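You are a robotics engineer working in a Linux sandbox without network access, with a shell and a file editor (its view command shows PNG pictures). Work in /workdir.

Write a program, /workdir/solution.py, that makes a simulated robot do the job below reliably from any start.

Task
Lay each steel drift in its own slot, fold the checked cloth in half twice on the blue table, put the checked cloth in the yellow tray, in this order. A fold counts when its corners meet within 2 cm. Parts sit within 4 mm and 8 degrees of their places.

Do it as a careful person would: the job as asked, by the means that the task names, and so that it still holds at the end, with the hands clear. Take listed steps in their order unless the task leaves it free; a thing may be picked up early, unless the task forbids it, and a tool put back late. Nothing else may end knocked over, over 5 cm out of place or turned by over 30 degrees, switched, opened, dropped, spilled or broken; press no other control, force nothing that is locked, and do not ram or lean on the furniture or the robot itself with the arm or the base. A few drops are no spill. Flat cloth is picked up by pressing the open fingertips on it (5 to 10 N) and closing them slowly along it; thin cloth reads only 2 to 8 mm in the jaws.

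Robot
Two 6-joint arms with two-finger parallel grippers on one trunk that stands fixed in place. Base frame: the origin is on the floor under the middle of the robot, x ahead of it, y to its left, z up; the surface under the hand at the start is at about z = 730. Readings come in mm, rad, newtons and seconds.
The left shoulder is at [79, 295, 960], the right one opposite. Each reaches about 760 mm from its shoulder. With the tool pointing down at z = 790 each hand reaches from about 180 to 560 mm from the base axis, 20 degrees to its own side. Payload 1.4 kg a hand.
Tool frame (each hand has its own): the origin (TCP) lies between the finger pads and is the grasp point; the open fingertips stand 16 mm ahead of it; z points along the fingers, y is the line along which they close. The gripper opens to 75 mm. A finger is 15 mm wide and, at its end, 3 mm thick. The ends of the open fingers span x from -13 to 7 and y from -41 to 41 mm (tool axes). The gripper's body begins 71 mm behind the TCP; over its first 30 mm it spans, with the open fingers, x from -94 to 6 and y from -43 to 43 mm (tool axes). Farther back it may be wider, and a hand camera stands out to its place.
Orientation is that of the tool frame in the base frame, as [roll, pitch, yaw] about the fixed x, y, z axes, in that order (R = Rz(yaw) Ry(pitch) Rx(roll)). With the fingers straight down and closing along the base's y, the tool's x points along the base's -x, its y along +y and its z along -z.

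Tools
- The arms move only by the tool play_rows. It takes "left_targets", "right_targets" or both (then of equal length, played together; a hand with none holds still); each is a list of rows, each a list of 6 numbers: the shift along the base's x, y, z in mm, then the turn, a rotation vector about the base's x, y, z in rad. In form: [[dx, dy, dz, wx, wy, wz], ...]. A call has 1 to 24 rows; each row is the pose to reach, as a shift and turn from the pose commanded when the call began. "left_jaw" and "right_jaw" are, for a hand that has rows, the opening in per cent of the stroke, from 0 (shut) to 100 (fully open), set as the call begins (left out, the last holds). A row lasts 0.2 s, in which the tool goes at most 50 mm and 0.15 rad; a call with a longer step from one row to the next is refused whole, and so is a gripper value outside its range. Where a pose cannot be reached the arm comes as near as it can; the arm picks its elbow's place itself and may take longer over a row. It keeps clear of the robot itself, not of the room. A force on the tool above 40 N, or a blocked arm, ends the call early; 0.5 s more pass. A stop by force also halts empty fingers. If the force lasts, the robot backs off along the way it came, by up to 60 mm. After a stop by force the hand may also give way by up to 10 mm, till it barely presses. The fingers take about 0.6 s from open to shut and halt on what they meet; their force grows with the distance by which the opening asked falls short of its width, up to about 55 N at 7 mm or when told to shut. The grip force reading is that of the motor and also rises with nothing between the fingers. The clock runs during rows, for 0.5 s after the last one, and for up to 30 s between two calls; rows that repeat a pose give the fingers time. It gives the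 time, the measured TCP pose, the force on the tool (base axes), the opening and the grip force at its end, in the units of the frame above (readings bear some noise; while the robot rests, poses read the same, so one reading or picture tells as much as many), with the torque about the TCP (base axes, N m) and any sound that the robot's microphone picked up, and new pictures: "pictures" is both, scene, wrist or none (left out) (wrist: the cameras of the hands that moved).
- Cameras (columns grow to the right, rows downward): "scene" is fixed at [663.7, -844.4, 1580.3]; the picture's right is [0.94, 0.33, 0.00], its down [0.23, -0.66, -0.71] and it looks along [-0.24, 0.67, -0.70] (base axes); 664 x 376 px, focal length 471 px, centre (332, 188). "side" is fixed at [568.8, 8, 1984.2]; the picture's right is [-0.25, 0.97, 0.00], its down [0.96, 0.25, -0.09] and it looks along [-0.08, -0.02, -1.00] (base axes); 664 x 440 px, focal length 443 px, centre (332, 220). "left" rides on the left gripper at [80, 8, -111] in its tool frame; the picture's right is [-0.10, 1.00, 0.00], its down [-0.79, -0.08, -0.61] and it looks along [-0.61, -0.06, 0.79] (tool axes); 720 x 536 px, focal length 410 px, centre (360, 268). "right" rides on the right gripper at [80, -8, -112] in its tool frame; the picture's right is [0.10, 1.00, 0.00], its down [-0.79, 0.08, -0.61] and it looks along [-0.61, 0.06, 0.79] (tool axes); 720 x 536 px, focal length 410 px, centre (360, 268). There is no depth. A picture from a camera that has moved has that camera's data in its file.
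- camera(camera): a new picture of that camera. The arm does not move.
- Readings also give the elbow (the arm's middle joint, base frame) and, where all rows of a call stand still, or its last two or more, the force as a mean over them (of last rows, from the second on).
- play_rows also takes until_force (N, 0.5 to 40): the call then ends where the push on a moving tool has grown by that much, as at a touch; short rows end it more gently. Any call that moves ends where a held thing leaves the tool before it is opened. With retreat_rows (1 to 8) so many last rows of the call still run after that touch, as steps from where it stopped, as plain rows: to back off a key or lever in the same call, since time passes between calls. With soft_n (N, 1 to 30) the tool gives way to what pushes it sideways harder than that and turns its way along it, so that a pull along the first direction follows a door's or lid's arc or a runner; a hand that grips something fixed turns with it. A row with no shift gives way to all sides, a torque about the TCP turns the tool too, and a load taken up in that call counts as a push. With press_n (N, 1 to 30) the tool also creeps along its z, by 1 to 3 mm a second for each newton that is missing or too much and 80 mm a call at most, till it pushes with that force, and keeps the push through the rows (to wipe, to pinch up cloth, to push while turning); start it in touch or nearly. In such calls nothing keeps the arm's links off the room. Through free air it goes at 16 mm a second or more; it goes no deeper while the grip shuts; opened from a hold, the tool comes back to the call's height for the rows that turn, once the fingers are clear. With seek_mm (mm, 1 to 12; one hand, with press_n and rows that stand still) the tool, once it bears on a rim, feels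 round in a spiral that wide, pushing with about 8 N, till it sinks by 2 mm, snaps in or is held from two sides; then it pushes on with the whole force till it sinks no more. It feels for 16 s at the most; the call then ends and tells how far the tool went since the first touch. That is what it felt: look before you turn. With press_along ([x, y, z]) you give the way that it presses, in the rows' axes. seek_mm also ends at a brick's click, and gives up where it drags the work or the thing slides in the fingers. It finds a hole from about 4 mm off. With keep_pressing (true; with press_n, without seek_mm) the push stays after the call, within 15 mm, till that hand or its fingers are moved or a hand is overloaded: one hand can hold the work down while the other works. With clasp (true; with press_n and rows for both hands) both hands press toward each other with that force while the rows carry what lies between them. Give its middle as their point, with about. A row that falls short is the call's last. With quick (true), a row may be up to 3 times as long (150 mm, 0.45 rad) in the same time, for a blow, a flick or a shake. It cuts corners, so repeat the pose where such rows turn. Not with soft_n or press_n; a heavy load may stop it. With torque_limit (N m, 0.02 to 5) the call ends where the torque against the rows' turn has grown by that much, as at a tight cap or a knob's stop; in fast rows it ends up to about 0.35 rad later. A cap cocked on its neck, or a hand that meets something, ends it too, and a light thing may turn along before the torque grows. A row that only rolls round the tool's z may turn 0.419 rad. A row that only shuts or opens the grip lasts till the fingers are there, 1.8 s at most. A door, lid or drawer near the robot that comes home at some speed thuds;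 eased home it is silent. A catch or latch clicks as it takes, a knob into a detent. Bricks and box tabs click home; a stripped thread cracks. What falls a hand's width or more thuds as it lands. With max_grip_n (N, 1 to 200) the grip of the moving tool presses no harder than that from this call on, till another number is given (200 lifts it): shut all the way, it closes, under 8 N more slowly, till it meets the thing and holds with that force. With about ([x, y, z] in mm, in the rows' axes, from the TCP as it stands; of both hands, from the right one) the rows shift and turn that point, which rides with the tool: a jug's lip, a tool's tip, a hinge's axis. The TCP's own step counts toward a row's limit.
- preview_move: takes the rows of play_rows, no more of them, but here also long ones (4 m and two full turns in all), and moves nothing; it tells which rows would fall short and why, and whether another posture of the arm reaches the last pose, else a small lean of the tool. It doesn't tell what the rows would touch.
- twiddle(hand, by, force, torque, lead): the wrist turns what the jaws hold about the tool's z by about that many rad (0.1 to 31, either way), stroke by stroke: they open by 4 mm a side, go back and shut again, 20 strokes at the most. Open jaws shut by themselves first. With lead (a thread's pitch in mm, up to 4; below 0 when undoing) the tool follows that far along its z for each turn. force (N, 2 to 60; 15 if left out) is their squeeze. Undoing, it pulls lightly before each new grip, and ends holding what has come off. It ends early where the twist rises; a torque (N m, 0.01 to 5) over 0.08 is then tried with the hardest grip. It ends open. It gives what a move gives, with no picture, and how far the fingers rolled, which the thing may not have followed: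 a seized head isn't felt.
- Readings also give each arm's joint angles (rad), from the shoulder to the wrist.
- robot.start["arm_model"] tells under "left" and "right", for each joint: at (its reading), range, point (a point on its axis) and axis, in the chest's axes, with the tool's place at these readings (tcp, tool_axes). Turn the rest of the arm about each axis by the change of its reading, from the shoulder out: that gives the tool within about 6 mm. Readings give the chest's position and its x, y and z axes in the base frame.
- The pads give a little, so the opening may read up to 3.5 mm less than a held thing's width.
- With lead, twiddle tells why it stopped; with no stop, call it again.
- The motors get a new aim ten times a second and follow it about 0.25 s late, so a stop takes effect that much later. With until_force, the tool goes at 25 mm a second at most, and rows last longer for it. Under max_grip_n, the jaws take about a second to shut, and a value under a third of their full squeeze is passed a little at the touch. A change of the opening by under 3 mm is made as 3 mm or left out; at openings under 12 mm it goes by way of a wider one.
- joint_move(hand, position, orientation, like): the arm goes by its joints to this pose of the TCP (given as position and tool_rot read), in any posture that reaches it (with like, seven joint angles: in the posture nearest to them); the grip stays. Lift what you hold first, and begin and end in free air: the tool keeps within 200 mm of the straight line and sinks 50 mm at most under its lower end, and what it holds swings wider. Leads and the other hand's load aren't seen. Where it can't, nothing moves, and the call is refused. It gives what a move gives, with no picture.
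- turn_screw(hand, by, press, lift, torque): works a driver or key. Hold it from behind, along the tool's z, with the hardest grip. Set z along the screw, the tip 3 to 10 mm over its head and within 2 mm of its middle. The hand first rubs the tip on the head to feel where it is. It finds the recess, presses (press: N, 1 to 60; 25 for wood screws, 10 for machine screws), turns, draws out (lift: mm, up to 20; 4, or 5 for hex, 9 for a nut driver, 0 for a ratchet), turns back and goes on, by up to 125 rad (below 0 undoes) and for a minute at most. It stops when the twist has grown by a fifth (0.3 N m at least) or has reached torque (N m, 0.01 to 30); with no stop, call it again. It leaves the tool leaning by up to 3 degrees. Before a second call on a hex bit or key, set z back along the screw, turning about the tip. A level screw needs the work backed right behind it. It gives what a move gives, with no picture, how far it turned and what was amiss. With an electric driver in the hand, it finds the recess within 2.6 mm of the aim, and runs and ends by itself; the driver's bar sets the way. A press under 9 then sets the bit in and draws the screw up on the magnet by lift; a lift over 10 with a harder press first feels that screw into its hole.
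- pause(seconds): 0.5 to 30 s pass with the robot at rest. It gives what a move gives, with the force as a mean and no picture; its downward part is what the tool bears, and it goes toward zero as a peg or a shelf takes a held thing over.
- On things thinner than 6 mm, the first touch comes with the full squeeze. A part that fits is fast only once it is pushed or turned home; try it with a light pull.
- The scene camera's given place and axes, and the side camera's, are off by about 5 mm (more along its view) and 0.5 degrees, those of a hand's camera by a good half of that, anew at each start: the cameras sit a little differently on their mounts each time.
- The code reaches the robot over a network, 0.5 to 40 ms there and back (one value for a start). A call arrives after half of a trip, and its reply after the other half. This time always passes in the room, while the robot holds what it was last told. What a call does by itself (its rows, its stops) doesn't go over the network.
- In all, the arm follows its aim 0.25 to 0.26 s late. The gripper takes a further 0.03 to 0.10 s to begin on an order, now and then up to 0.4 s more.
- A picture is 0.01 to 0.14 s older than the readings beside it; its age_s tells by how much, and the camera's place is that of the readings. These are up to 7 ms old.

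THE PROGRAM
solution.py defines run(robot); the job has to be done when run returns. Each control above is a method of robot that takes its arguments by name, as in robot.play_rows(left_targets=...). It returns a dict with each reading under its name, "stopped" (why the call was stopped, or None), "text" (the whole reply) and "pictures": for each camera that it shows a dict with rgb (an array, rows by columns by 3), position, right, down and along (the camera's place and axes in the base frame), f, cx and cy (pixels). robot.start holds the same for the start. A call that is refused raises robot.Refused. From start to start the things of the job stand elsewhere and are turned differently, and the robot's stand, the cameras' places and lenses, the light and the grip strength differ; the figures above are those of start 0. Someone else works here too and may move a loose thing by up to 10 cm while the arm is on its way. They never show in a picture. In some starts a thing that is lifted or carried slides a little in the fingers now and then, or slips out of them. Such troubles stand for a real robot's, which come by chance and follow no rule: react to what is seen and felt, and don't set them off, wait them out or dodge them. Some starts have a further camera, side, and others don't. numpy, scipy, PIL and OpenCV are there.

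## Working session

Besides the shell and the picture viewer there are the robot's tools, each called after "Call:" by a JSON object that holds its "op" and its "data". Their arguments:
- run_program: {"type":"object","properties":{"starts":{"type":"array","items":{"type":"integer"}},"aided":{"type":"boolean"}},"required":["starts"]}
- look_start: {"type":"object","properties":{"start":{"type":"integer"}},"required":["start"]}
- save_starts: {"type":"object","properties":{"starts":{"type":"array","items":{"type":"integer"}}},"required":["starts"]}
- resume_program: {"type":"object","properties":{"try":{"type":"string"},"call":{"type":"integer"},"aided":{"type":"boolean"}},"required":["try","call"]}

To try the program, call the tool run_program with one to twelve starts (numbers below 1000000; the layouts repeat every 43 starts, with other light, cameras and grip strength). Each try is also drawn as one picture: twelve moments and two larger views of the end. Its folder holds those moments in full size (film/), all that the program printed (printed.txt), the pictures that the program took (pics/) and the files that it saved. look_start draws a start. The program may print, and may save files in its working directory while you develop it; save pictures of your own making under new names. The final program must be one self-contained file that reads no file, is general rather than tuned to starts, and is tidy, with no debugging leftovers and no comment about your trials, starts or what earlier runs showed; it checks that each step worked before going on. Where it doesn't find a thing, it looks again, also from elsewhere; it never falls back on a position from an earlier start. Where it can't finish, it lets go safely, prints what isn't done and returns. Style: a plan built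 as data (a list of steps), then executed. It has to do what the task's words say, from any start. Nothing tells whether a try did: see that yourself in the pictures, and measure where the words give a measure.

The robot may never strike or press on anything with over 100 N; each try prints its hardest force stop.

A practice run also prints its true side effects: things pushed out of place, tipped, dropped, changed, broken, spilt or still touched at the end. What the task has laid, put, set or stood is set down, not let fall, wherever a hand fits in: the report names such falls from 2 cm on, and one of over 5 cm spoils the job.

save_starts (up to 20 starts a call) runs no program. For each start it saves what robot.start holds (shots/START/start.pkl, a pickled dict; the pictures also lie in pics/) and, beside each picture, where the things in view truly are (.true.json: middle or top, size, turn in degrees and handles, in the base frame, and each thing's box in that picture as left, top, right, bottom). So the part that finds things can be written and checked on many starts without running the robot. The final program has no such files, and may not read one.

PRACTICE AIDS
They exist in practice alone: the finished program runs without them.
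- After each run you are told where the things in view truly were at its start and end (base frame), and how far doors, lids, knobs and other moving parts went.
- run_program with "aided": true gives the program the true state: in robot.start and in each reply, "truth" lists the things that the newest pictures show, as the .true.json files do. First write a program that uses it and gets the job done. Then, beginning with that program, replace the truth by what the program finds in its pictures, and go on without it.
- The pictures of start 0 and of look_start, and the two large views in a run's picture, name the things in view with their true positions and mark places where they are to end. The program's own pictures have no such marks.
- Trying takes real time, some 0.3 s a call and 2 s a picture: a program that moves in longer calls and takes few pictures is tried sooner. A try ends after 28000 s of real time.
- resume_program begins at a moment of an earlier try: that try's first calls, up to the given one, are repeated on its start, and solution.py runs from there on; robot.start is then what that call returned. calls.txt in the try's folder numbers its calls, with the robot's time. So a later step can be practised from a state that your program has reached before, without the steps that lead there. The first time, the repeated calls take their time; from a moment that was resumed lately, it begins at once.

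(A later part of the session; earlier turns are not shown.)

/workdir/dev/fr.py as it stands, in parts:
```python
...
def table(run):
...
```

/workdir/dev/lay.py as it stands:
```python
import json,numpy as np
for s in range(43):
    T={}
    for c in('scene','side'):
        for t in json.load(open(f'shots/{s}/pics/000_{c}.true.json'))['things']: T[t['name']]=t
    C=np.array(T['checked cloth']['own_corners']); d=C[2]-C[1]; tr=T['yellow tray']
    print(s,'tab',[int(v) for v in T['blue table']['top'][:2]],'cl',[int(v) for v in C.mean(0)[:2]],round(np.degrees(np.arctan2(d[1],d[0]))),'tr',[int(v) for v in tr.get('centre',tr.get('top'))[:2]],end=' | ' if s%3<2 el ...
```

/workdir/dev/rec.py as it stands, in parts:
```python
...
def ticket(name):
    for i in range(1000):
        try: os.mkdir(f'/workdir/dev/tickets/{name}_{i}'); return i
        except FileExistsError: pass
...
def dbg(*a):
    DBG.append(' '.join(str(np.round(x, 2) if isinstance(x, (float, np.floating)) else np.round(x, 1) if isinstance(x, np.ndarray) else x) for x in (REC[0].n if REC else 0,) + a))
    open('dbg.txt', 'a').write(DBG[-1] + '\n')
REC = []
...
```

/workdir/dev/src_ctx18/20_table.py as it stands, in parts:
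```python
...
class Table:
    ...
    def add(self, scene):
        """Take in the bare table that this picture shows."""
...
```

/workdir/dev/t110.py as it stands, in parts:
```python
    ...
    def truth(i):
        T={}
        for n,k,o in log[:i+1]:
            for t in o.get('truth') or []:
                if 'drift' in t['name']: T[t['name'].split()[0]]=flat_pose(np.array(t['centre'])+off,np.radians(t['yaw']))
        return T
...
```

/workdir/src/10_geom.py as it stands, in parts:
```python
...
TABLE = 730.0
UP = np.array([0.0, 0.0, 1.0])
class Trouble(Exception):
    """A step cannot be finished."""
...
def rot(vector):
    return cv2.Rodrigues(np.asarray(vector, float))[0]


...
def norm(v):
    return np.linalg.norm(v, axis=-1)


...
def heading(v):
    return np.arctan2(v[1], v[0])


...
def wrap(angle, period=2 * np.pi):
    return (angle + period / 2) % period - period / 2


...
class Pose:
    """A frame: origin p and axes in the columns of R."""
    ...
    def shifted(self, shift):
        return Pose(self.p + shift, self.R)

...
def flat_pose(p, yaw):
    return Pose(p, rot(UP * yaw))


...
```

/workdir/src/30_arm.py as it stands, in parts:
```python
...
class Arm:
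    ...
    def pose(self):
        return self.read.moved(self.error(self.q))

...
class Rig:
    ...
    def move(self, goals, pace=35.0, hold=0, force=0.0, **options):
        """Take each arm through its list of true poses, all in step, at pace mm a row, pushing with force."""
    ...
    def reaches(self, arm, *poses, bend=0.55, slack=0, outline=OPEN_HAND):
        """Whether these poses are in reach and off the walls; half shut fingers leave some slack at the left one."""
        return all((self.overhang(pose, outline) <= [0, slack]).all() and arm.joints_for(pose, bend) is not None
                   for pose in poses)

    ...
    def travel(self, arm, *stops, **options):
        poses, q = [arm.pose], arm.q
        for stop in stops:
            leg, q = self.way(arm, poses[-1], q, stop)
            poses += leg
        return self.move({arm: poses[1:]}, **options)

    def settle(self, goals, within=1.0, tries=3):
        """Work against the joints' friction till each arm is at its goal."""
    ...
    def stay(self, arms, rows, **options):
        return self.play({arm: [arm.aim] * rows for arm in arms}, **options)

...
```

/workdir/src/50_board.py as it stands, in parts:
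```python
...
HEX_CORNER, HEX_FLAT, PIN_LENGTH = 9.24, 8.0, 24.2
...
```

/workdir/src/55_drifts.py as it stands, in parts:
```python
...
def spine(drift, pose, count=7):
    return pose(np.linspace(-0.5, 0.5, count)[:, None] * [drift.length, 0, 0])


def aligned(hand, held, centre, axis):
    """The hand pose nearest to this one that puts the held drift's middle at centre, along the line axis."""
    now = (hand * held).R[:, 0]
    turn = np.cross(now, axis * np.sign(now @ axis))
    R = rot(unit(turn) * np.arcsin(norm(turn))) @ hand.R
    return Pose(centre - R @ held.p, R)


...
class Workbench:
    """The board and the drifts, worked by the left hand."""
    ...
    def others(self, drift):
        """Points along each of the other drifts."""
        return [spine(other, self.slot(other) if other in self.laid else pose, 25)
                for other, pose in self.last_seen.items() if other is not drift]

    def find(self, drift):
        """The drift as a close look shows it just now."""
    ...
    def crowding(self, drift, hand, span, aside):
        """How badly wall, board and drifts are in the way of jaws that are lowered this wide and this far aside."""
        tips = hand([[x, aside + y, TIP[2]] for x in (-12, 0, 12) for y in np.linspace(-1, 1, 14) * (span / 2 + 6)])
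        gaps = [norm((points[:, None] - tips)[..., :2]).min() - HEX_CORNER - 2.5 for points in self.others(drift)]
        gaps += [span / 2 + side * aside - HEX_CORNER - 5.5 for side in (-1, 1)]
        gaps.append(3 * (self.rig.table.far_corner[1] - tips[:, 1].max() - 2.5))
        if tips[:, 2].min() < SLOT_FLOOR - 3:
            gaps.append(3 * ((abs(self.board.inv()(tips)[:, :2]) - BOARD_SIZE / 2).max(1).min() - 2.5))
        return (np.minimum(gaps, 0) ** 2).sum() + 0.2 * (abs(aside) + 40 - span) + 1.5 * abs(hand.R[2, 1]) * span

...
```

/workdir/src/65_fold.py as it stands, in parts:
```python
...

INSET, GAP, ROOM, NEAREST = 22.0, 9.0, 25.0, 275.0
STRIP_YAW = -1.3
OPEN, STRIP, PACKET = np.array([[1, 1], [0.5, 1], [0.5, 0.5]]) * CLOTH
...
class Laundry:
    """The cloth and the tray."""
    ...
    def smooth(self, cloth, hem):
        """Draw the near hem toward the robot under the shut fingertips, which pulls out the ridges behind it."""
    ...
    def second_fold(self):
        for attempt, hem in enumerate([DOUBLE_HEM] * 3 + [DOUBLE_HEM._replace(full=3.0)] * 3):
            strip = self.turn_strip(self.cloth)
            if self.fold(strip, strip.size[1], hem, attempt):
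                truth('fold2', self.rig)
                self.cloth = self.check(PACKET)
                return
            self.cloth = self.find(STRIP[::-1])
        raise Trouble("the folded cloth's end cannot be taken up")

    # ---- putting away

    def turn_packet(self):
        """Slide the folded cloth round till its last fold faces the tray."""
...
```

```bash
cd /workdir && diff -r dev/src_ctx18 src | head -150; cat dev/t112.py; cat src/20_table.py src/40_survey.py
```

```text
diff -r dev/src_ctx18/10_geom.py src/10_geom.py
0a1,5
> """Lay five steel drifts in their slots, fold the checked cloth twice and put it in the yellow tray.
> 
> The arms' readings are some degrees off, so the hand cameras are first located against the stains of the table top,
> and each arm learns its errors from that. All places are then kept in the frame of the table. Lengths are in mm.
> """
9d13
< from scipy.optimize import least_squares
139,144d142
<     def hit(self, uv, z):
<         """Where the rays through these pixels meet the level plane at height z."""
<         uv = np.asarray(uv, float)
<         ray = np.concatenate([(uv - self.centre) / self.f, np.ones(uv.shape[:-1] + (1,))], -1) @ self.pose.R.T
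<         return self.pose.p + ray * (z - self.pose.p[2]) / np.minimum(ray[..., 2:], -1e-3)
< 
220,222c218,219
<                 peak = np.clip(peak + np.sign(contrast[rows, peak + 1] - contrast[rows, peak - 1]).astype(int)
<                                * (contrast[rows, peak] < np.maximum(contrast[rows, peak + 1], contrast[rows, peak - 1])),
<                                1, 4 * reach - 1)
---
>                 a, b, c = (contrast[rows, peak + i] for i in (-1, 0, 1))
>                 peak = np.clip(peak + np.sign(c - a).astype(int) * (b < np.maximum(a, c)), 1, 4 * reach - 1)
diff -r dev/src_ctx18/30_arm.py src/30_arm.py
9,11c9,11
< HAND = np.array([[x, y, z] for y in (-1, 1) for x, y, z in (
<     (0, 42 * y, 16), (5, 55 * y, -58), (-94, 46 * y, -71), (-94, 46 * y, -110), (100, 32 * y, -100),
<     (100, 32 * y, -135), (-85, 38 * y, -200), (-5, 38 * y, -200))])
---
> GRIPPER = np.array([[x, side * y, z] for side in (-1, 1) for x, y, z in (
>     (-94, 46, -71), (-94, 46, -110), (100, 32, -100), (100, 32, -135), (-85, 38, -200), (-5, 38, -200))])
> OPEN_HAND = np.vstack([GRIPPER, [[x, side * y, z] for side in (-1, 1) for x, y, z in ((0, 42, 16), (5, 55, -58))]])
100c100,101
<         points = [[ahead, across, back] for across in (-38, 38) for ahead, back in ((0, 10), (0, -50), (0, -110), (-66, -66))]
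---
>         points = [[ahead, across, back] for across in (-38, 38)
>                   for ahead, back in ((0, 10), (0, -50), (0, -110), (-66, -66))]
191c192
<         """Play poses (as read) for each arm, leaving out any that it falls short of. Returns why it stopped, or None."""
---
>         """Play poses (as read) for each arm, but for any that it falls short of. Returns why it stopped, or None."""
244c245,246
<                 count = max(count, 4 * norm(steps[:, :3]).max() / pace, 4 * norm(steps[:, 3:]).max() / max(0.13, pace / 380))
---
>                 count = max(count, 4 * norm(steps[:, :3]).max() / pace,
>                             4 * norm(steps[:, 3:]).max() / max(0.13, pace / 380))
262c264
<     def overhang(self, pose):
---
>     def overhang(self, pose, outline=OPEN_HAND):
264c266
<         return np.maximum(pose(HAND)[:, :2].max(0) - self.table.far_corner + [22, 18], 0)
---
>         return np.maximum(pose(outline)[:, :2].max(0) - self.table.far_corner + [22, 18], 0)
266c268
<     def reaches(self, arm, *poses, bend=0.55, slack=0):
---
>     def reaches(self, arm, *poses, bend=0.55, slack=0, outline=OPEN_HAND):
268c270,271
<         return all((self.overhang(pose) <= [0, slack]).all() and arm.joints_for(pose, bend) is not None for pose in poses)
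---
>         return all((self.overhang(pose, outline) <= [0, slack]).all() and arm.joints_for(pose, bend) is not None
>                    for pose in poses)
271c274
<         """Poses from start (joints a) to goal that keep the fingers near the straight line and the hand off the walls."""
---
>         """Poses from start (joints a) to goal that keep the fingers near the straight line and off the walls."""
310c313,314
<             self.play({arm: [arm.forward(arm.solve(arm.aim, arm.q)[0] + way * WIGGLE)[0]] * 2 + [arm.aim] * 3 for arm in arms})
---
>             self.play({arm: [arm.forward(arm.solve(arm.aim, arm.q)[0] + way * WIGGLE)[0]] * 2 + [arm.aim] * 3
>                        for arm in arms})
diff -r dev/src_ctx18/50_board.py src/50_board.py
163,164c163,164
< def identify(view, bar, length, drifts):
<     """The drift, and its way round, that fits this bar best; None if none fits."""
---
> def identify(view, bar, length, drifts, least):
>     """The drift, and its way round, that fits this bar best; None if its evidence a millimetre is under least."""
170c170
<     return seen if seen and seen.evidence / seen.drift.length > max(0.55, (0.55 - seen.contrast) / 0.15) else None
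---
>     return seen if seen and seen.evidence / seen.drift.length > max(least, (least - seen.contrast) / 0.15) else None
diff -r dev/src_ctx18/55_drifts.py src/55_drifts.py
7c7
< BALANCE, CREEP = -5, 4
---
> BALANCE, GOOD_GRIPS, CREEP = -5, range(-6, 2), 4
81,85c81,88
<     def recognise(self, view, bar, length):
<         if bar.p[2] < SLOT_FLOOR and sample(np.float32(self.cloth), cell_of(bar.p[None, :2]))[0] > 0:
<             view = without_checks(view)
<         seen = identify(self.without_laid(view), bar, length, [drift for drift in DRIFTS if drift not in self.laid])
<         return seen if seen and (bar.p[2] < SLOT_FLOOR or self.steel(view, seen)) else None
---
>     def recognise(self, view, bar, length, expected=False):
>         """The drift at this bar, or None. On the bare table, a faint outline will do for one that is expected."""
>         on_board = bar.p[2] > SLOT_FLOOR
>         on_cloth = not on_board and sample(np.float32(self.cloth), cell_of(bar.p[None, :2]))[0] > 0
>         seen = identify(self.without_laid(without_checks(view) if on_cloth else view), bar, length,
>                         [drift for drift in DRIFTS if drift not in self.laid],
>                         0.25 if expected and not on_board and not on_cloth else 0.55)
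>         return seen if seen and (not on_board or self.steel(view, seen)) else None
125c128
<         """Keep the best sighting of each drift; a faint one counts less where the fingers have found nothing."""
---
>         """Keep the best sighting of each drift; a faint one counts less where nothing was found before."""
133,134c136,138
<         """Points along each of the other loose drifts."""
<         return [spine(other, pose, 25) for other, pose in self.last_seen.items() if other not in self.laid + [drift]]
---
>         """Points along each of the other drifts."""
>         return [spine(other, self.slot(other) if other in self.laid else pose, 25)
>                 for other, pose in self.last_seen.items() if other is not drift]
145c149
<                 turns = [*np.roll([0, -0.4, 0.4], -max(effort, 0)), 1.2, -1.2]
---
>                 turns = np.roll([0, -0.4, 0.4, 1.2, -1.2], -max(effort, 0))
147c151
<                 seen = view and self.recognise(view, flat_pose(pose.p, pose.yaw), drift.length)
---
>                 seen = view and self.recognise(view, flat_pose(pose.p, pose.yaw), drift.length, effort >= 0)
152a157,158
>                 if not seen:
>                     self.missed.append(pose.p)
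162,163c168,169
<         """Where the fingertips go for a drift at this pose: beside one of these places along it, by choice the one
<         that balances it, and clear of the brackets. None if these bar them all."""
---
>         """Where the fingertips go for a drift at this pose: beside one of these places along it, by choice clear of
>         the brackets and where they balance it. None if the brackets bar a good grip, where one is asked for."""
168,169c174,175
<         barred, _, along = min(((abs(walls - [along, 0]) < [13, 22]).all(1).any(), abs(along - BALANCE), along)
<                                for along in places)
---
>         walls = np.r_[walls[abs(walls[:, 1]) < 22, 0], np.inf]
>         along = min(places, key=lambda along: (np.clip(16 - abs(walls - along).min(), 0, 3), abs(along - BALANCE)))
171c177
<         if not barred:
---
>         if abs(walls - along).min() > 13:
173,176c179,185
<         return at(point, OVER_BRACKETS) if point[2] > OVER_BRACKETS + 3 else None
< 
<     def grasp(self, pose, tilts, skews=(0.0,), places=range(BALANCE - 1, 2)):
<         """A hand pose that takes a drift lying at this pose, by choice with its butt toward the camera."""
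---
>         if point[2] > OVER_BRACKETS + 3:
>             return at(point, OVER_BRACKETS)
>         return None if places is GOOD_GRIPS else at(point, SLOT_FLOOR + SLOT_DEPTH)
exec(open('dev/ld.py').read())
def dbg(*a): pass
np.set_printoptions(suppress=True,precision=1)
rigs={}
for d in sorted(glob.glob('runs/135_*')):
    rig=load_rig(None,d+'/step12.pkl'); s=pickle.load(open(d+'/log.pkl','rb'))[0][2]
    l=[l for l in open(d+'/dbg.txt') if ' board [' in l][-1]; v=np.array(re.findall(r'[-\d.]+', l.split('board')[1]), float)
    print(d, 'wall est - board-based', rig.table.far_corner-(v[:2]+[255,245]), end=' ')
    C=Laundry(rig,None); out=[]
    for half,tilt in ((57,0.47),(136,0)):
        for x in range(330,200,-5):
            try:
                for y in (-40,20,60):
                    for h in (2,20,90): C.poses({a:Track(np.array([x,y+a.side*half]),0.27*(tilt>0),tilt) for a in rig.arms},0,h,0,True)
            except Trouble: break
        out.append(x+5)
    print('min x',out)


# ---------------------------------------------------------------- the table top as a reference

CELL = 2.0
PLAN_VIEW = np.dstack(np.meshgrid(np.arange(120, 980, CELL), np.arange(-700, 700, CELL), TABLE,
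                                  indexing="ij")).astype(np.float32)
TABLE_SIZE = np.array([580.0, 1000.0])


def cell_of(points):
    """Column and row in the plan view."""
    return ((np.asarray(points)[..., :2] - PLAN_VIEW[0, 0, :2]) / CELL)[..., ::-1]


def point_of(cells):
    return np.asarray(cells, float)[..., ::-1] * CELL + PLAN_VIEW[0, 0, :2]


def warmth(log):
    """Red against blue: shows the table's stains and ignores shadows."""
    return log[..., 0] - log[..., 2]


def smooth_part(view, scale):
    """Pixels away from sharp edges, and so from the things on the table."""
    light = blur(view.log.mean(2), scale)
    slope = np.hypot(cv2.Sobel(light, cv2.CV_32F, 1, 0), cv2.Sobel(light, cv2.CV_32F, 0, 1)) / 8
    sharp = cv2.morphologyEx((slope > 0.035).astype(np.uint8), cv2.MORPH_CLOSE, disk(round(5 * scale)))
    return ((cv2.dilate(sharp, disk(round(2 * scale))) | view.hidden) == 0).astype(np.float32)


def shift_of_stains(slope, ray):
    """How the tint seen along each ray answers to a shift and turn of the camera."""
    slope = np.c_[slope, -(slope * ray[:, :2]).sum(1) / ray[:, 2]]
    return np.c_[slope, np.cross(ray, slope)]


Fix = namedtuple("Fix", "pose covariance agreement scene_tilt")


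class Table:
    """The table top as the scene camera shows it. Hand cameras are located against its stains."""

    def __init__(self, scene):
        self.eye = scene.pose
        tint = sample(warmth(scene.log), scene.project(PLAN_VIEW))
        xs, ys = PLAN_VIEW[:, 0, 0], PLAN_VIEW[0, :, 1]
        far = self.wall(xs, np.median(tint[:, abs(ys) < 300], 1), 740)
        self.far_corner = np.array([far, self.wall(ys, np.median(tint[abs(xs - far + 80) < 60], 0), 380)])
        self.near_corner = self.far_corner - TABLE_SIZE
        self.top = self.holds(PLAN_VIEW, 12)
        self.tint = np.median(tint[self.top & (PLAN_VIEW[..., 1] > -250)])
        self.sum, self.weight = np.zeros_like(tint), np.zeros_like(tint)
        self.add(scene)

    @staticmethod
    def wall(places, tint, beyond):
        rise = gaussian_filter1d(tint, 2, order=1)
        return places[np.argmax(rise * (places > beyond))]

    def holds(self, points, margin=0.0):
        xy = np.asarray(points)[..., :2]
        return ((xy > self.near_corner + margin) & (xy < self.far_corner - margin)).all(-1)

    def add(self, scene):
        """Take in the bare table that this picture shows."""
        uv = scene.project(PLAN_VIEW)
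        tint, light = sample(warmth(scene.log), uv), sample(scene.log.mean(2), uv)
        other = (blur(tint, 1.5) > self.tint + 0.3) | (light < np.median(light[self.top]) - 0.6)
        other = cv2.morphologyEx(other.astype(np.uint8), cv2.MORPH_OPEN, disk(2))
        other = cv2.dilate(cv2.morphologyEx(other, cv2.MORPH_CLOSE, disk(8)), disk(4))
        bare = self.top & (other == 0) & (sample(smooth_part(scene, 0.6), uv) > 0.9)
        _, labels, stats, _ = cv2.connectedComponentsWithStats(bare.astype(np.uint8))
        bare &= stats[labels, cv2.CC_STAT_AREA] > 400
        self.sum += tint * bare
        self.weight += bare

    def locate(self, view, sigma):
        """The camera pose at which the picture agrees with the table, or None."""
        tint, usable = blur(warmth(view.log), 1.2), smooth_part(view, 1.4)
        seen = np.argwhere(sample(usable, view.project(PLAN_VIEW[::8, ::8])) * self.weight[::8, ::8]) * 8
        if len(seen) < 30:
            return None
        low, high = np.maximum(seen.min(0) - 24, 0), seen.max(0) + 24
        box = np.s_[low[0]:high[0], low[1]:high[1]]
        points, known = PLAN_VIEW[box], self.weight[box] > 0
        stains = self.sum[box] / np.maximum(self.weight[box], 1)
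        prior = np.diag(1 / np.asarray(sigma, float) ** 2)
        x = np.zeros(6)
        for scale in [8] * 5 * int(sigma[0] > 8) + [4, 4, 4, 2, 2, 1, 1, 1]:
            pose = view.pose.moved(x)
            uv = view.seen_from(pose).project(points)
            ray = points - pose.p.astype(np.float32)
            both = (known & (sample(usable, uv) > 0.9) & (-ray[..., 2] > 0.35 * norm(ray))).astype(np.float32)

            def shrink(image):
                return cv2.resize(image, None, fx=1 / scale, fy=1 / scale, interpolation=cv2.INTER_AREA)

            weight = shrink(both)
            use = weight > 0.5
            if use.sum() < 25:
                return None
            a, b = (shrink(image * both) / (weight + 1e-6) for image in (sample(tint, uv), stains))
            fine_a, fine_b = masked_blur(a, weight, 1.2), masked_blur(b, weight, 1.2)
            a, b = fine_a - masked_blur(a, weight, 6), fine_b - masked_blur(b, weight, 6)
            gain = np.median(abs(b[use])) / (np.median(abs(a[use])) + 1e-9)
            error = a * gain - b
            local = masked_blur(error ** 2, weight, 2.5)[use]
            noise = np.median(local) + 1e-9
            fit = 1 / (1 + (local / noise / 2) ** 2)
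            slope = np.stack(np.gradient((fine_a * gain + fine_b) / 2, CELL * scale), -1)[use]
            ray = shrink(ray)[use]
            jac = shift_of_stains(slope, ray)
            trust = fit / noise / 25
            information = jac.T @ (jac * trust[:, None]) + prior
            x = x + np.linalg.solve(information, jac.T @ (error[use] * trust) - prior @ x)
        a, b = a[use], b[use]
        agreement = (fit * a * b).sum() / np.sqrt((fit * a * a).sum() * (fit * b * b).sum() + 1e-18)
        covariance = np.linalg.inv(information)
        tilt = -shift_of_stains(slope, ray + pose.p - self.eye.p)[:, 3:5]
        tilt = np.c_[tilt, error[use]]
        tilt -= jac @ np.linalg.solve(information - 0.99 * prior, jac.T @ (tilt * trust[:, None]))
        return Fix(view.pose.moved(x), covariance, agreement, tilt[:, :2].T @ (tilt * trust[:, None]))


# ---------------------------------------------------------------- getting to know the arms

def calibrate(rig):
    """Map the table, then let both hands look at it from several sides to learn their true poses."""
    rig.park(*rig.arms)
    scene = rig.scene()
    table = rig.table = Table(scene)
    near, middle = table.near_corner[0], table.far_corner[1] - TABLE_SIZE[1] / 2
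    looks = {rig.left: [(500, 250, 900, 0.0, 0.2), (near + 90, middle + 230, 880, 0.0, 0.0),
                        (near + 170, middle + 400, 880, -0.9, 0.0), (near + 190, middle + 130, 880, 0.9, 0.0),
                        (560, 200, 820, -0.3, 0.4)],
             rig.right: [(500, -250, 900, 0.0, 0.2), (400, 0, 880, 0.9, 0.0), (380, -230, 860, 1.8, 0.0),
                         (560, -130, 820, 0.3, 0.4)]}
    taken = []
    for arm, places in looks.items():
        for *p, yaw, tilt in places:
            pose = hand_pose(p, yaw, tilt)
            if arm.joints_for(pose) is not None:
                rig.move({arm: [pose]}, jaw=STROKE)
                taken.append((arm, arm.q, rig.look(arm)))
        rig.park(arm)
    for _ in range(3):
        tilt = sum((view.fix.scene_tilt for _, _, view in taken if view.fix), np.eye(2, 3) / 0.01 ** 2)
        shift = at(-np.mean([arm.error(q) for arm, q, _ in taken], 0), 0)
        scene.pose = scene.pose.moved(np.r_[shift, 2 * np.linalg.solve(tilt[:, :2], tilt[:, 2]), 0])
        rig.table = Table(scene)
        for arm in rig.arms:
            arm.fixes = []
        for arm, q, view in sorted(taken, key=lambda look: look[2].fix is None):
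            view.pose = view.pose.shifted(shift)
            if not view.fix and arm.fixes:
                view.pose = arm.forward(q)[0].moved(arm.error(q)) * arm.mount
            rig.place(arm, q, view)
    for arm in rig.arms:
        if len(arm.fixes) < 2:
            raise Trouble(f"the {arm.name} hand's camera cannot find the table")
```

```bash
cd /workdir && cat dev/full.py dev/full2.py; cat dev/rec.py | head -60; python3 dev/lay.py | head -50
```

```text
import traceback
job = run
_plan_for = plan_for
def plan_for(rig):
    plan = _plan_for(rig); C = plan[-2][1].__self__; out = []
    def wrapd(i, f):
        def g(*a):
            f(*a)
            if i >= 12: dump_rig(rig, f'step{i}.pkl'); pickle.dump((C.tray and tuple(C.tray), C.cloth and tuple(C.cloth)), open(f'state{i}.pkl', 'wb'))
            if i == 1: dbg('board', C.bench.board.p, C.bench.board.yaw)
        return g
    return [(s[0], wrapd(i, s[1]), *s[2:]) for i, s in enumerate(plan) if i not in SKIP]
SKIP = ()
def go(R):
    job(R)
    print(*[l.replace(' T ', ' ')[:300] for l in DBG if ' T ' in l], sep=' | ')


import pickle, time
np.set_printoptions(suppress=True, precision=2, linewidth=200)
class Rec:
    def __init__(s, robot):
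        s.r = robot; s.start = robot.start; s.Refused = robot.Refused; s.log = [('start', {}, robot.start)]; s.truth = {}; s.note(robot.start)
    def note(s, o):
        for t in o.get('truth') or []: s.truth[t['name']] = t
        s.last = o
    def __getattr__(s, name):
        def f(**k):
            o = getattr(s.r, name)(**k); s.log.append((name, k, o)); s.note(o)
            odd = o.get('stopped') or ('REACH' if 'out of reach' in o['text'] and 'out of reach' not in s.log[-2][2]['text'] else None)
            if odd:
                dbg('odd', odd[:110]); s.odd = vars(s).get('odd', 0) + 1
                if s.odd < 4: print(' ', len(s.log) - 1, odd.replace('stopped in row', '')[:62])
            return o
        return f
    def save(s): pickle.dump(s.log, open('log.pkl', 'wb'))
    @property
    def n(s): return len(s.log) - 1
DEG = np.array([1, 1, 1, 57.3, 57.3, 57.3])
import os
def dump_rig(rig, name='rig.pkl'):
    def enc(o):
        if isinstance(o, Pose): return ('Pose', o.p, o.R)
        if isinstance(o, (list, tuple)): return [enc(x) for x in o]
        return o
    pickle.dump([{k: enc(v) for k, v in vars(o).items()} for o in rig.arms + [rig.table]], open(name, 'wb'))
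def load_rig(R, path):
    def dec(o):
        if isinstance(o, tuple): return Pose(*o[1:])
        if isinstance(o, list): return [dec(x) for x in o]
        return o
    objs = [object.__new__(c) for c in (Arm, Arm, Table)]
    for o, d in zip(objs, pickle.load(open(path, 'rb'))): vars(o).update({k: dec(v) for k, v in d.items()})
    for o in objs[:2]: o.aim_known = getattr(o, 'aim_known', True)
    rig = object.__new__(Rig); rig.robot = R; rig.left, rig.right = rig.arms = objs[:2]; rig.table = objs[2]; rig.pictures = {}
    return rig
def ticket(name):
    for i in range(1000):
        try: os.mkdir(f'/workdir/dev/tickets/{name}_{i}'); return i
        except FileExistsError: pass
def run(robot):
    R = Rec(robot)
    try: go(R)
    finally: R.save()
DBG = []
def dbg(*a):
    DBG.append(' '.join(str(np.round(x, 2) if isinstance(x, (float, np.floating)) else np.round(x, 1) if isinstance(x, np.ndarray) else x) for x in (REC[0].n if REC else 0,) + a))
    open('dbg.txt', 'a').write(DBG[-1] + '\n')
REC = []
def run(robot):
    R = Rec(robot); REC.append(R)
    try: go(R)
    finally: R.save()

def truth(tag, rig, pictures='both'):
    R = REC[0]
0 tab [545, -15] cl [494, -94] 8 tr [422, -390] | 1 tab [545, 35] cl [487, -34] 7 tr [429, -353] | 2 tab [595, -15] cl [518, -72] 8 tr [495, -387]
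3 tab [545, 35] cl [437, -30] 9 tr [479, -329] | 4 tab [595, 35] cl [516, -30] 11 tr [560, -338] | 5 tab [545, -15] cl [521, -91] 6 tr [504, -377]
6 tab [545, -15] cl [487, -84] 7 tr [534, -403] | 7 tab [545, 35] cl [450, -38] 3 tr [461, -355] | 8 tab [595, 35] cl [564, -28] 2 tr [587, -342]
9 tab [545, 35] cl [487, -34] 7 tr [568, -346] | 10 tab [595, -15] cl [537, -84] 7 tr [522, -403] | 11 tab [595, 35] cl [548, -40] 8 tr [542, -329]
12 tab [595, -15] cl [603, -86] 4 tr [562, -370] | 13 tab [595, 35] cl [537, -34] 7 tr [587, -355] | 14 tab [495, 35] cl [443, -48] 8 tr [374, -344]
15 tab [595, -65] cl [576, -138] 5 tr [439, -448] | 16 tab [595, 35] cl [506, -25] 10 tr [613, -318] | 17 tab [495, 35] cl [480, -16] 5 tr [390, -348]
18 tab [495, -15] cl [437, -84] 7 tr [510, -387] | 19 tab [495, 35] cl [476, -14] 14 tr [377, -344] | 20 tab [545, 85] cl [487, 15] 7 tr [602, -293]
21 tab [495, 35] cl [437, -34] 7 tr [471, -320] | 22 tab [545, -15] cl [487, -84] 7 tr [464, -406] | 23 tab [545, -65] cl [466, -125] 0 tr [386, -449]
24 tab [545, -15] cl [468, -83] 9 tr [429, -382] | 25 tab [545, -15] cl [494, -92] 8 tr [483, -386] | 26 tab [545, -15] cl [487, -84] 7 tr [488, -407]
27 tab [495, 35] cl [437, -34] 7 tr [396, -344] | 28 tab [545, -15] cl [473, -68] 4 tr [530, -381] | 29 tab [545, -15] cl [470, -66] 6 tr [483, -405]
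30 tab [545, -15] cl [487, -84] 7 tr [502, -407] | 31 tab [545, -15] cl [487, -84] 7 tr [557, -367] | 32 tab [595, -65] cl [487, -137] 7 tr [566, -421]
33 tab [595, 85] cl [588, 33] -1 tr [474, -305] | 34 tab [495, 85] cl [428, 27] 7 tr [400, -293] | 35 tab [545, 85] cl [467, 6] 8 tr [529, -282]
36 tab [595, 35] cl [519, -25] 5 tr [511, -344] | 37 tab [495, 35] cl [404, -37] 8 tr [476, -342] | 38 tab [545, 85] cl [471, 20] 7 tr [444, -292]
39 tab [595, 35] cl [582, -30] 6 tr [592, -336] | 40 tab [595, -15] cl [537, -84] 7 tr [541, -387] | 41 tab [545, -15] cl [487, -84] 7 tr [427, -397]
42 tab [545, 35] cl [467, -45] 7 tr [509, -340] | 
```

```bash
cd /workdir && cat dev/ld.py; cat dev/t_str.py | head -40; ls runs | tail -30
```

```text
import pickle,glob,sys,time
for f in sorted(glob.glob('/workdir/src/[1-8]*.py')): exec(open(f).read())
exec(open('/workdir/dev/rec.py').read())
import sys,types,pickle,numpy as np
sys.path.insert(0,'.')
import solution as S
b=S.Workbench.__new__(S.Workbench); b.board=S.flat_pose([630,290,746],0); b.laid=[S.DRIFTS[4]]; b.last_seen={d:S.flat_pose([300,100*i,738],0) for i,d in enumerate(S.DRIFTS)}
def ch(d,hand): return min(((span, aside) for span in (40, 30, 22) for aside in range(5 - span // 2, span // 2 - 4)), key=lambda c: b.crowding(d, hand, *c))
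m=S.DRIFTS[3]; pose=S.flat_pose([614,362,754],np.pi)
print(b.grip_point(pose,S.GOOD_GRIPS), b.grip_point(pose,range(-57,35)))
h=S.tips_at(b.grip_point(pose,range(-57,35)),0,0.2); print(ch(m,h))
b.laid=[S.DRIFTS[4],S.DRIFTS[3]]; print(ch(S.DRIFTS[2],h))
print(ch(m,S.tips_at([450,600,730],0,.2)), ch(m,S.tips_at([536,300,730],np.pi/2,.2)), ch(m,S.tips_at([528,300,730],np.pi/2,.2)), ch(m,S.tips_at([300,118.5,730],0,.2)))
print(b.grip_point(b.slot(m),S.GOOD_GRIPS), b.grip_point(S.flat_pose([590,362,754],0),range(-24,2)))
136_start1067
136_start1068
136_start1070
136_start1071
136_start1073
136_start1074
137_start430
137_start434
137_start438
137_start442
137_start445
137_start447
137_start450
137_start453
137_start463
137_start464
137_start469
137_start471
138_start1034
138_start1036
138_start1040
138_start1044
138_start1047
138_start1049
138_start1055
138_start1064
138_start1065
138_start1069
138_start1071
138_start471
```

```bash
cd /workdir && cp -r src dev/src_ctx19 && python3 - <<'E'
import re
p='src/55_drifts.py'; s=open(p).read()
s=s.replace("gaps.append(3 * (self.rig.table.far_corner[1] - tips[:, 1].max() - 2.5))","gaps.append(3 * (self.rig.table.far_corner[1] - tips[:, 1].max() - 10))")
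open(p,'w').write(s)
p='src/65_fold.py'; s=open(p).read()
s=s.replace("INSET, GAP, ROOM, NEAREST = 22.0, 9.0, 25.0, 275.0","INSET, GAP, ROOM, NEAREST = 22.0, 9.0, 25.0, 262.0")
s=s.replace("""            self.cloth = self.find(STRIP[::-1])
        raise Trouble("the folded cloth's end cannot be taken up")""","""            self.cloth = self.find(STRIP[::-1])
            if attempt and self.cloth.size[0] > self.cloth.size[1]:
                self.smooth(self.cloth, hem)
                truth('fold1', self.rig)
                self.cloth = self.find(STRIP[::-1])
        raise Trouble("the folded cloth's end cannot be taken up")""")
open(p,'w').write(s)
E
cat > dev/x8.py <<'E'
import random
MODE = ticket('x8a') % 2
SKIP = range(12, 17) if MODE == 0 else range(2, 12)
_ins = Workbench.insert; _done = set()
def _ins2(s, drift, held):
    rig, arm = s.rig, s.arm
    if drift not in _done and len(_done) < 2 and drift.name != 'long' and (random.random() < 0.6):
        _done.add(drift)
        for _ in range(30):
            d, yaw = random.uniform(18, 50), random.choice([0, 0, 0.2, -0.2, 0.5, -0.5, 1.2])
            d += abs(np.sin(yaw)) * drift.length / 2
            x = rig.table.near_corner[0] + random.uniform(70, 200)
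            slot = flat_pose([x, rig.table.far_corner[1] - 9 - d, TABLE + HEX_FLAT + 2], yaw)
            if min(norm(spine(drift, slot)[:, None] - o).min() for o in s.others(drift)) < 45: continue
            hand = flat_pose([0, 0, 0], wrap(slot.yaw, np.pi) - heading(-arm.pose.R[:, 0])) * arm.pose
            g0 = aligned(hand, held, slot.p, slot.R[:, 0])
            for lean in (0, .25, -.25, .5, -.5):
                g = Pose(slot.p + UP * 5 * abs(lean), rot(slot.R[:, 0] * lean)) * g0.shifted(-slot.p)
                if rig.reaches(arm, g, g.shifted(UP * 45), slack=9, outline=GRIPPER if lean else OPEN_HAND):
                    rig.travel(arm, g.shifted(UP * 45), pace=25); rig.move({arm: [g]}, pace=8, hold=1); rig.settle({arm: g}, 1.0, 2)
                    arm.load = 0; rig.stay([arm], 5, jaw=25, pictures='wrist')
                    t = REC[0].truth.get(drift.name + ' drift', {})
                    dbg('T wall', drift.name, round(d), yaw, lean, '->', np.array(t.get('middle', t.get('centre', [0, 0, 0])), float).round())
                    return False
    return _ins(s, drift, held)
Workbench.insert = _ins2
_take = Laundry.take_corners; _n = [0]
def _take2(s, near, width, hem, leeway):
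    if hem.thick > 1:
        _n[0] += 1
        if _n[0] <= 2: hem = hem._replace(full=99)
    return _take(s, near, width, hem, leeway)
Laundry.take_corners = _take2
E
./mkfull.sh dev/x8.py
```

```text
(no output)
```

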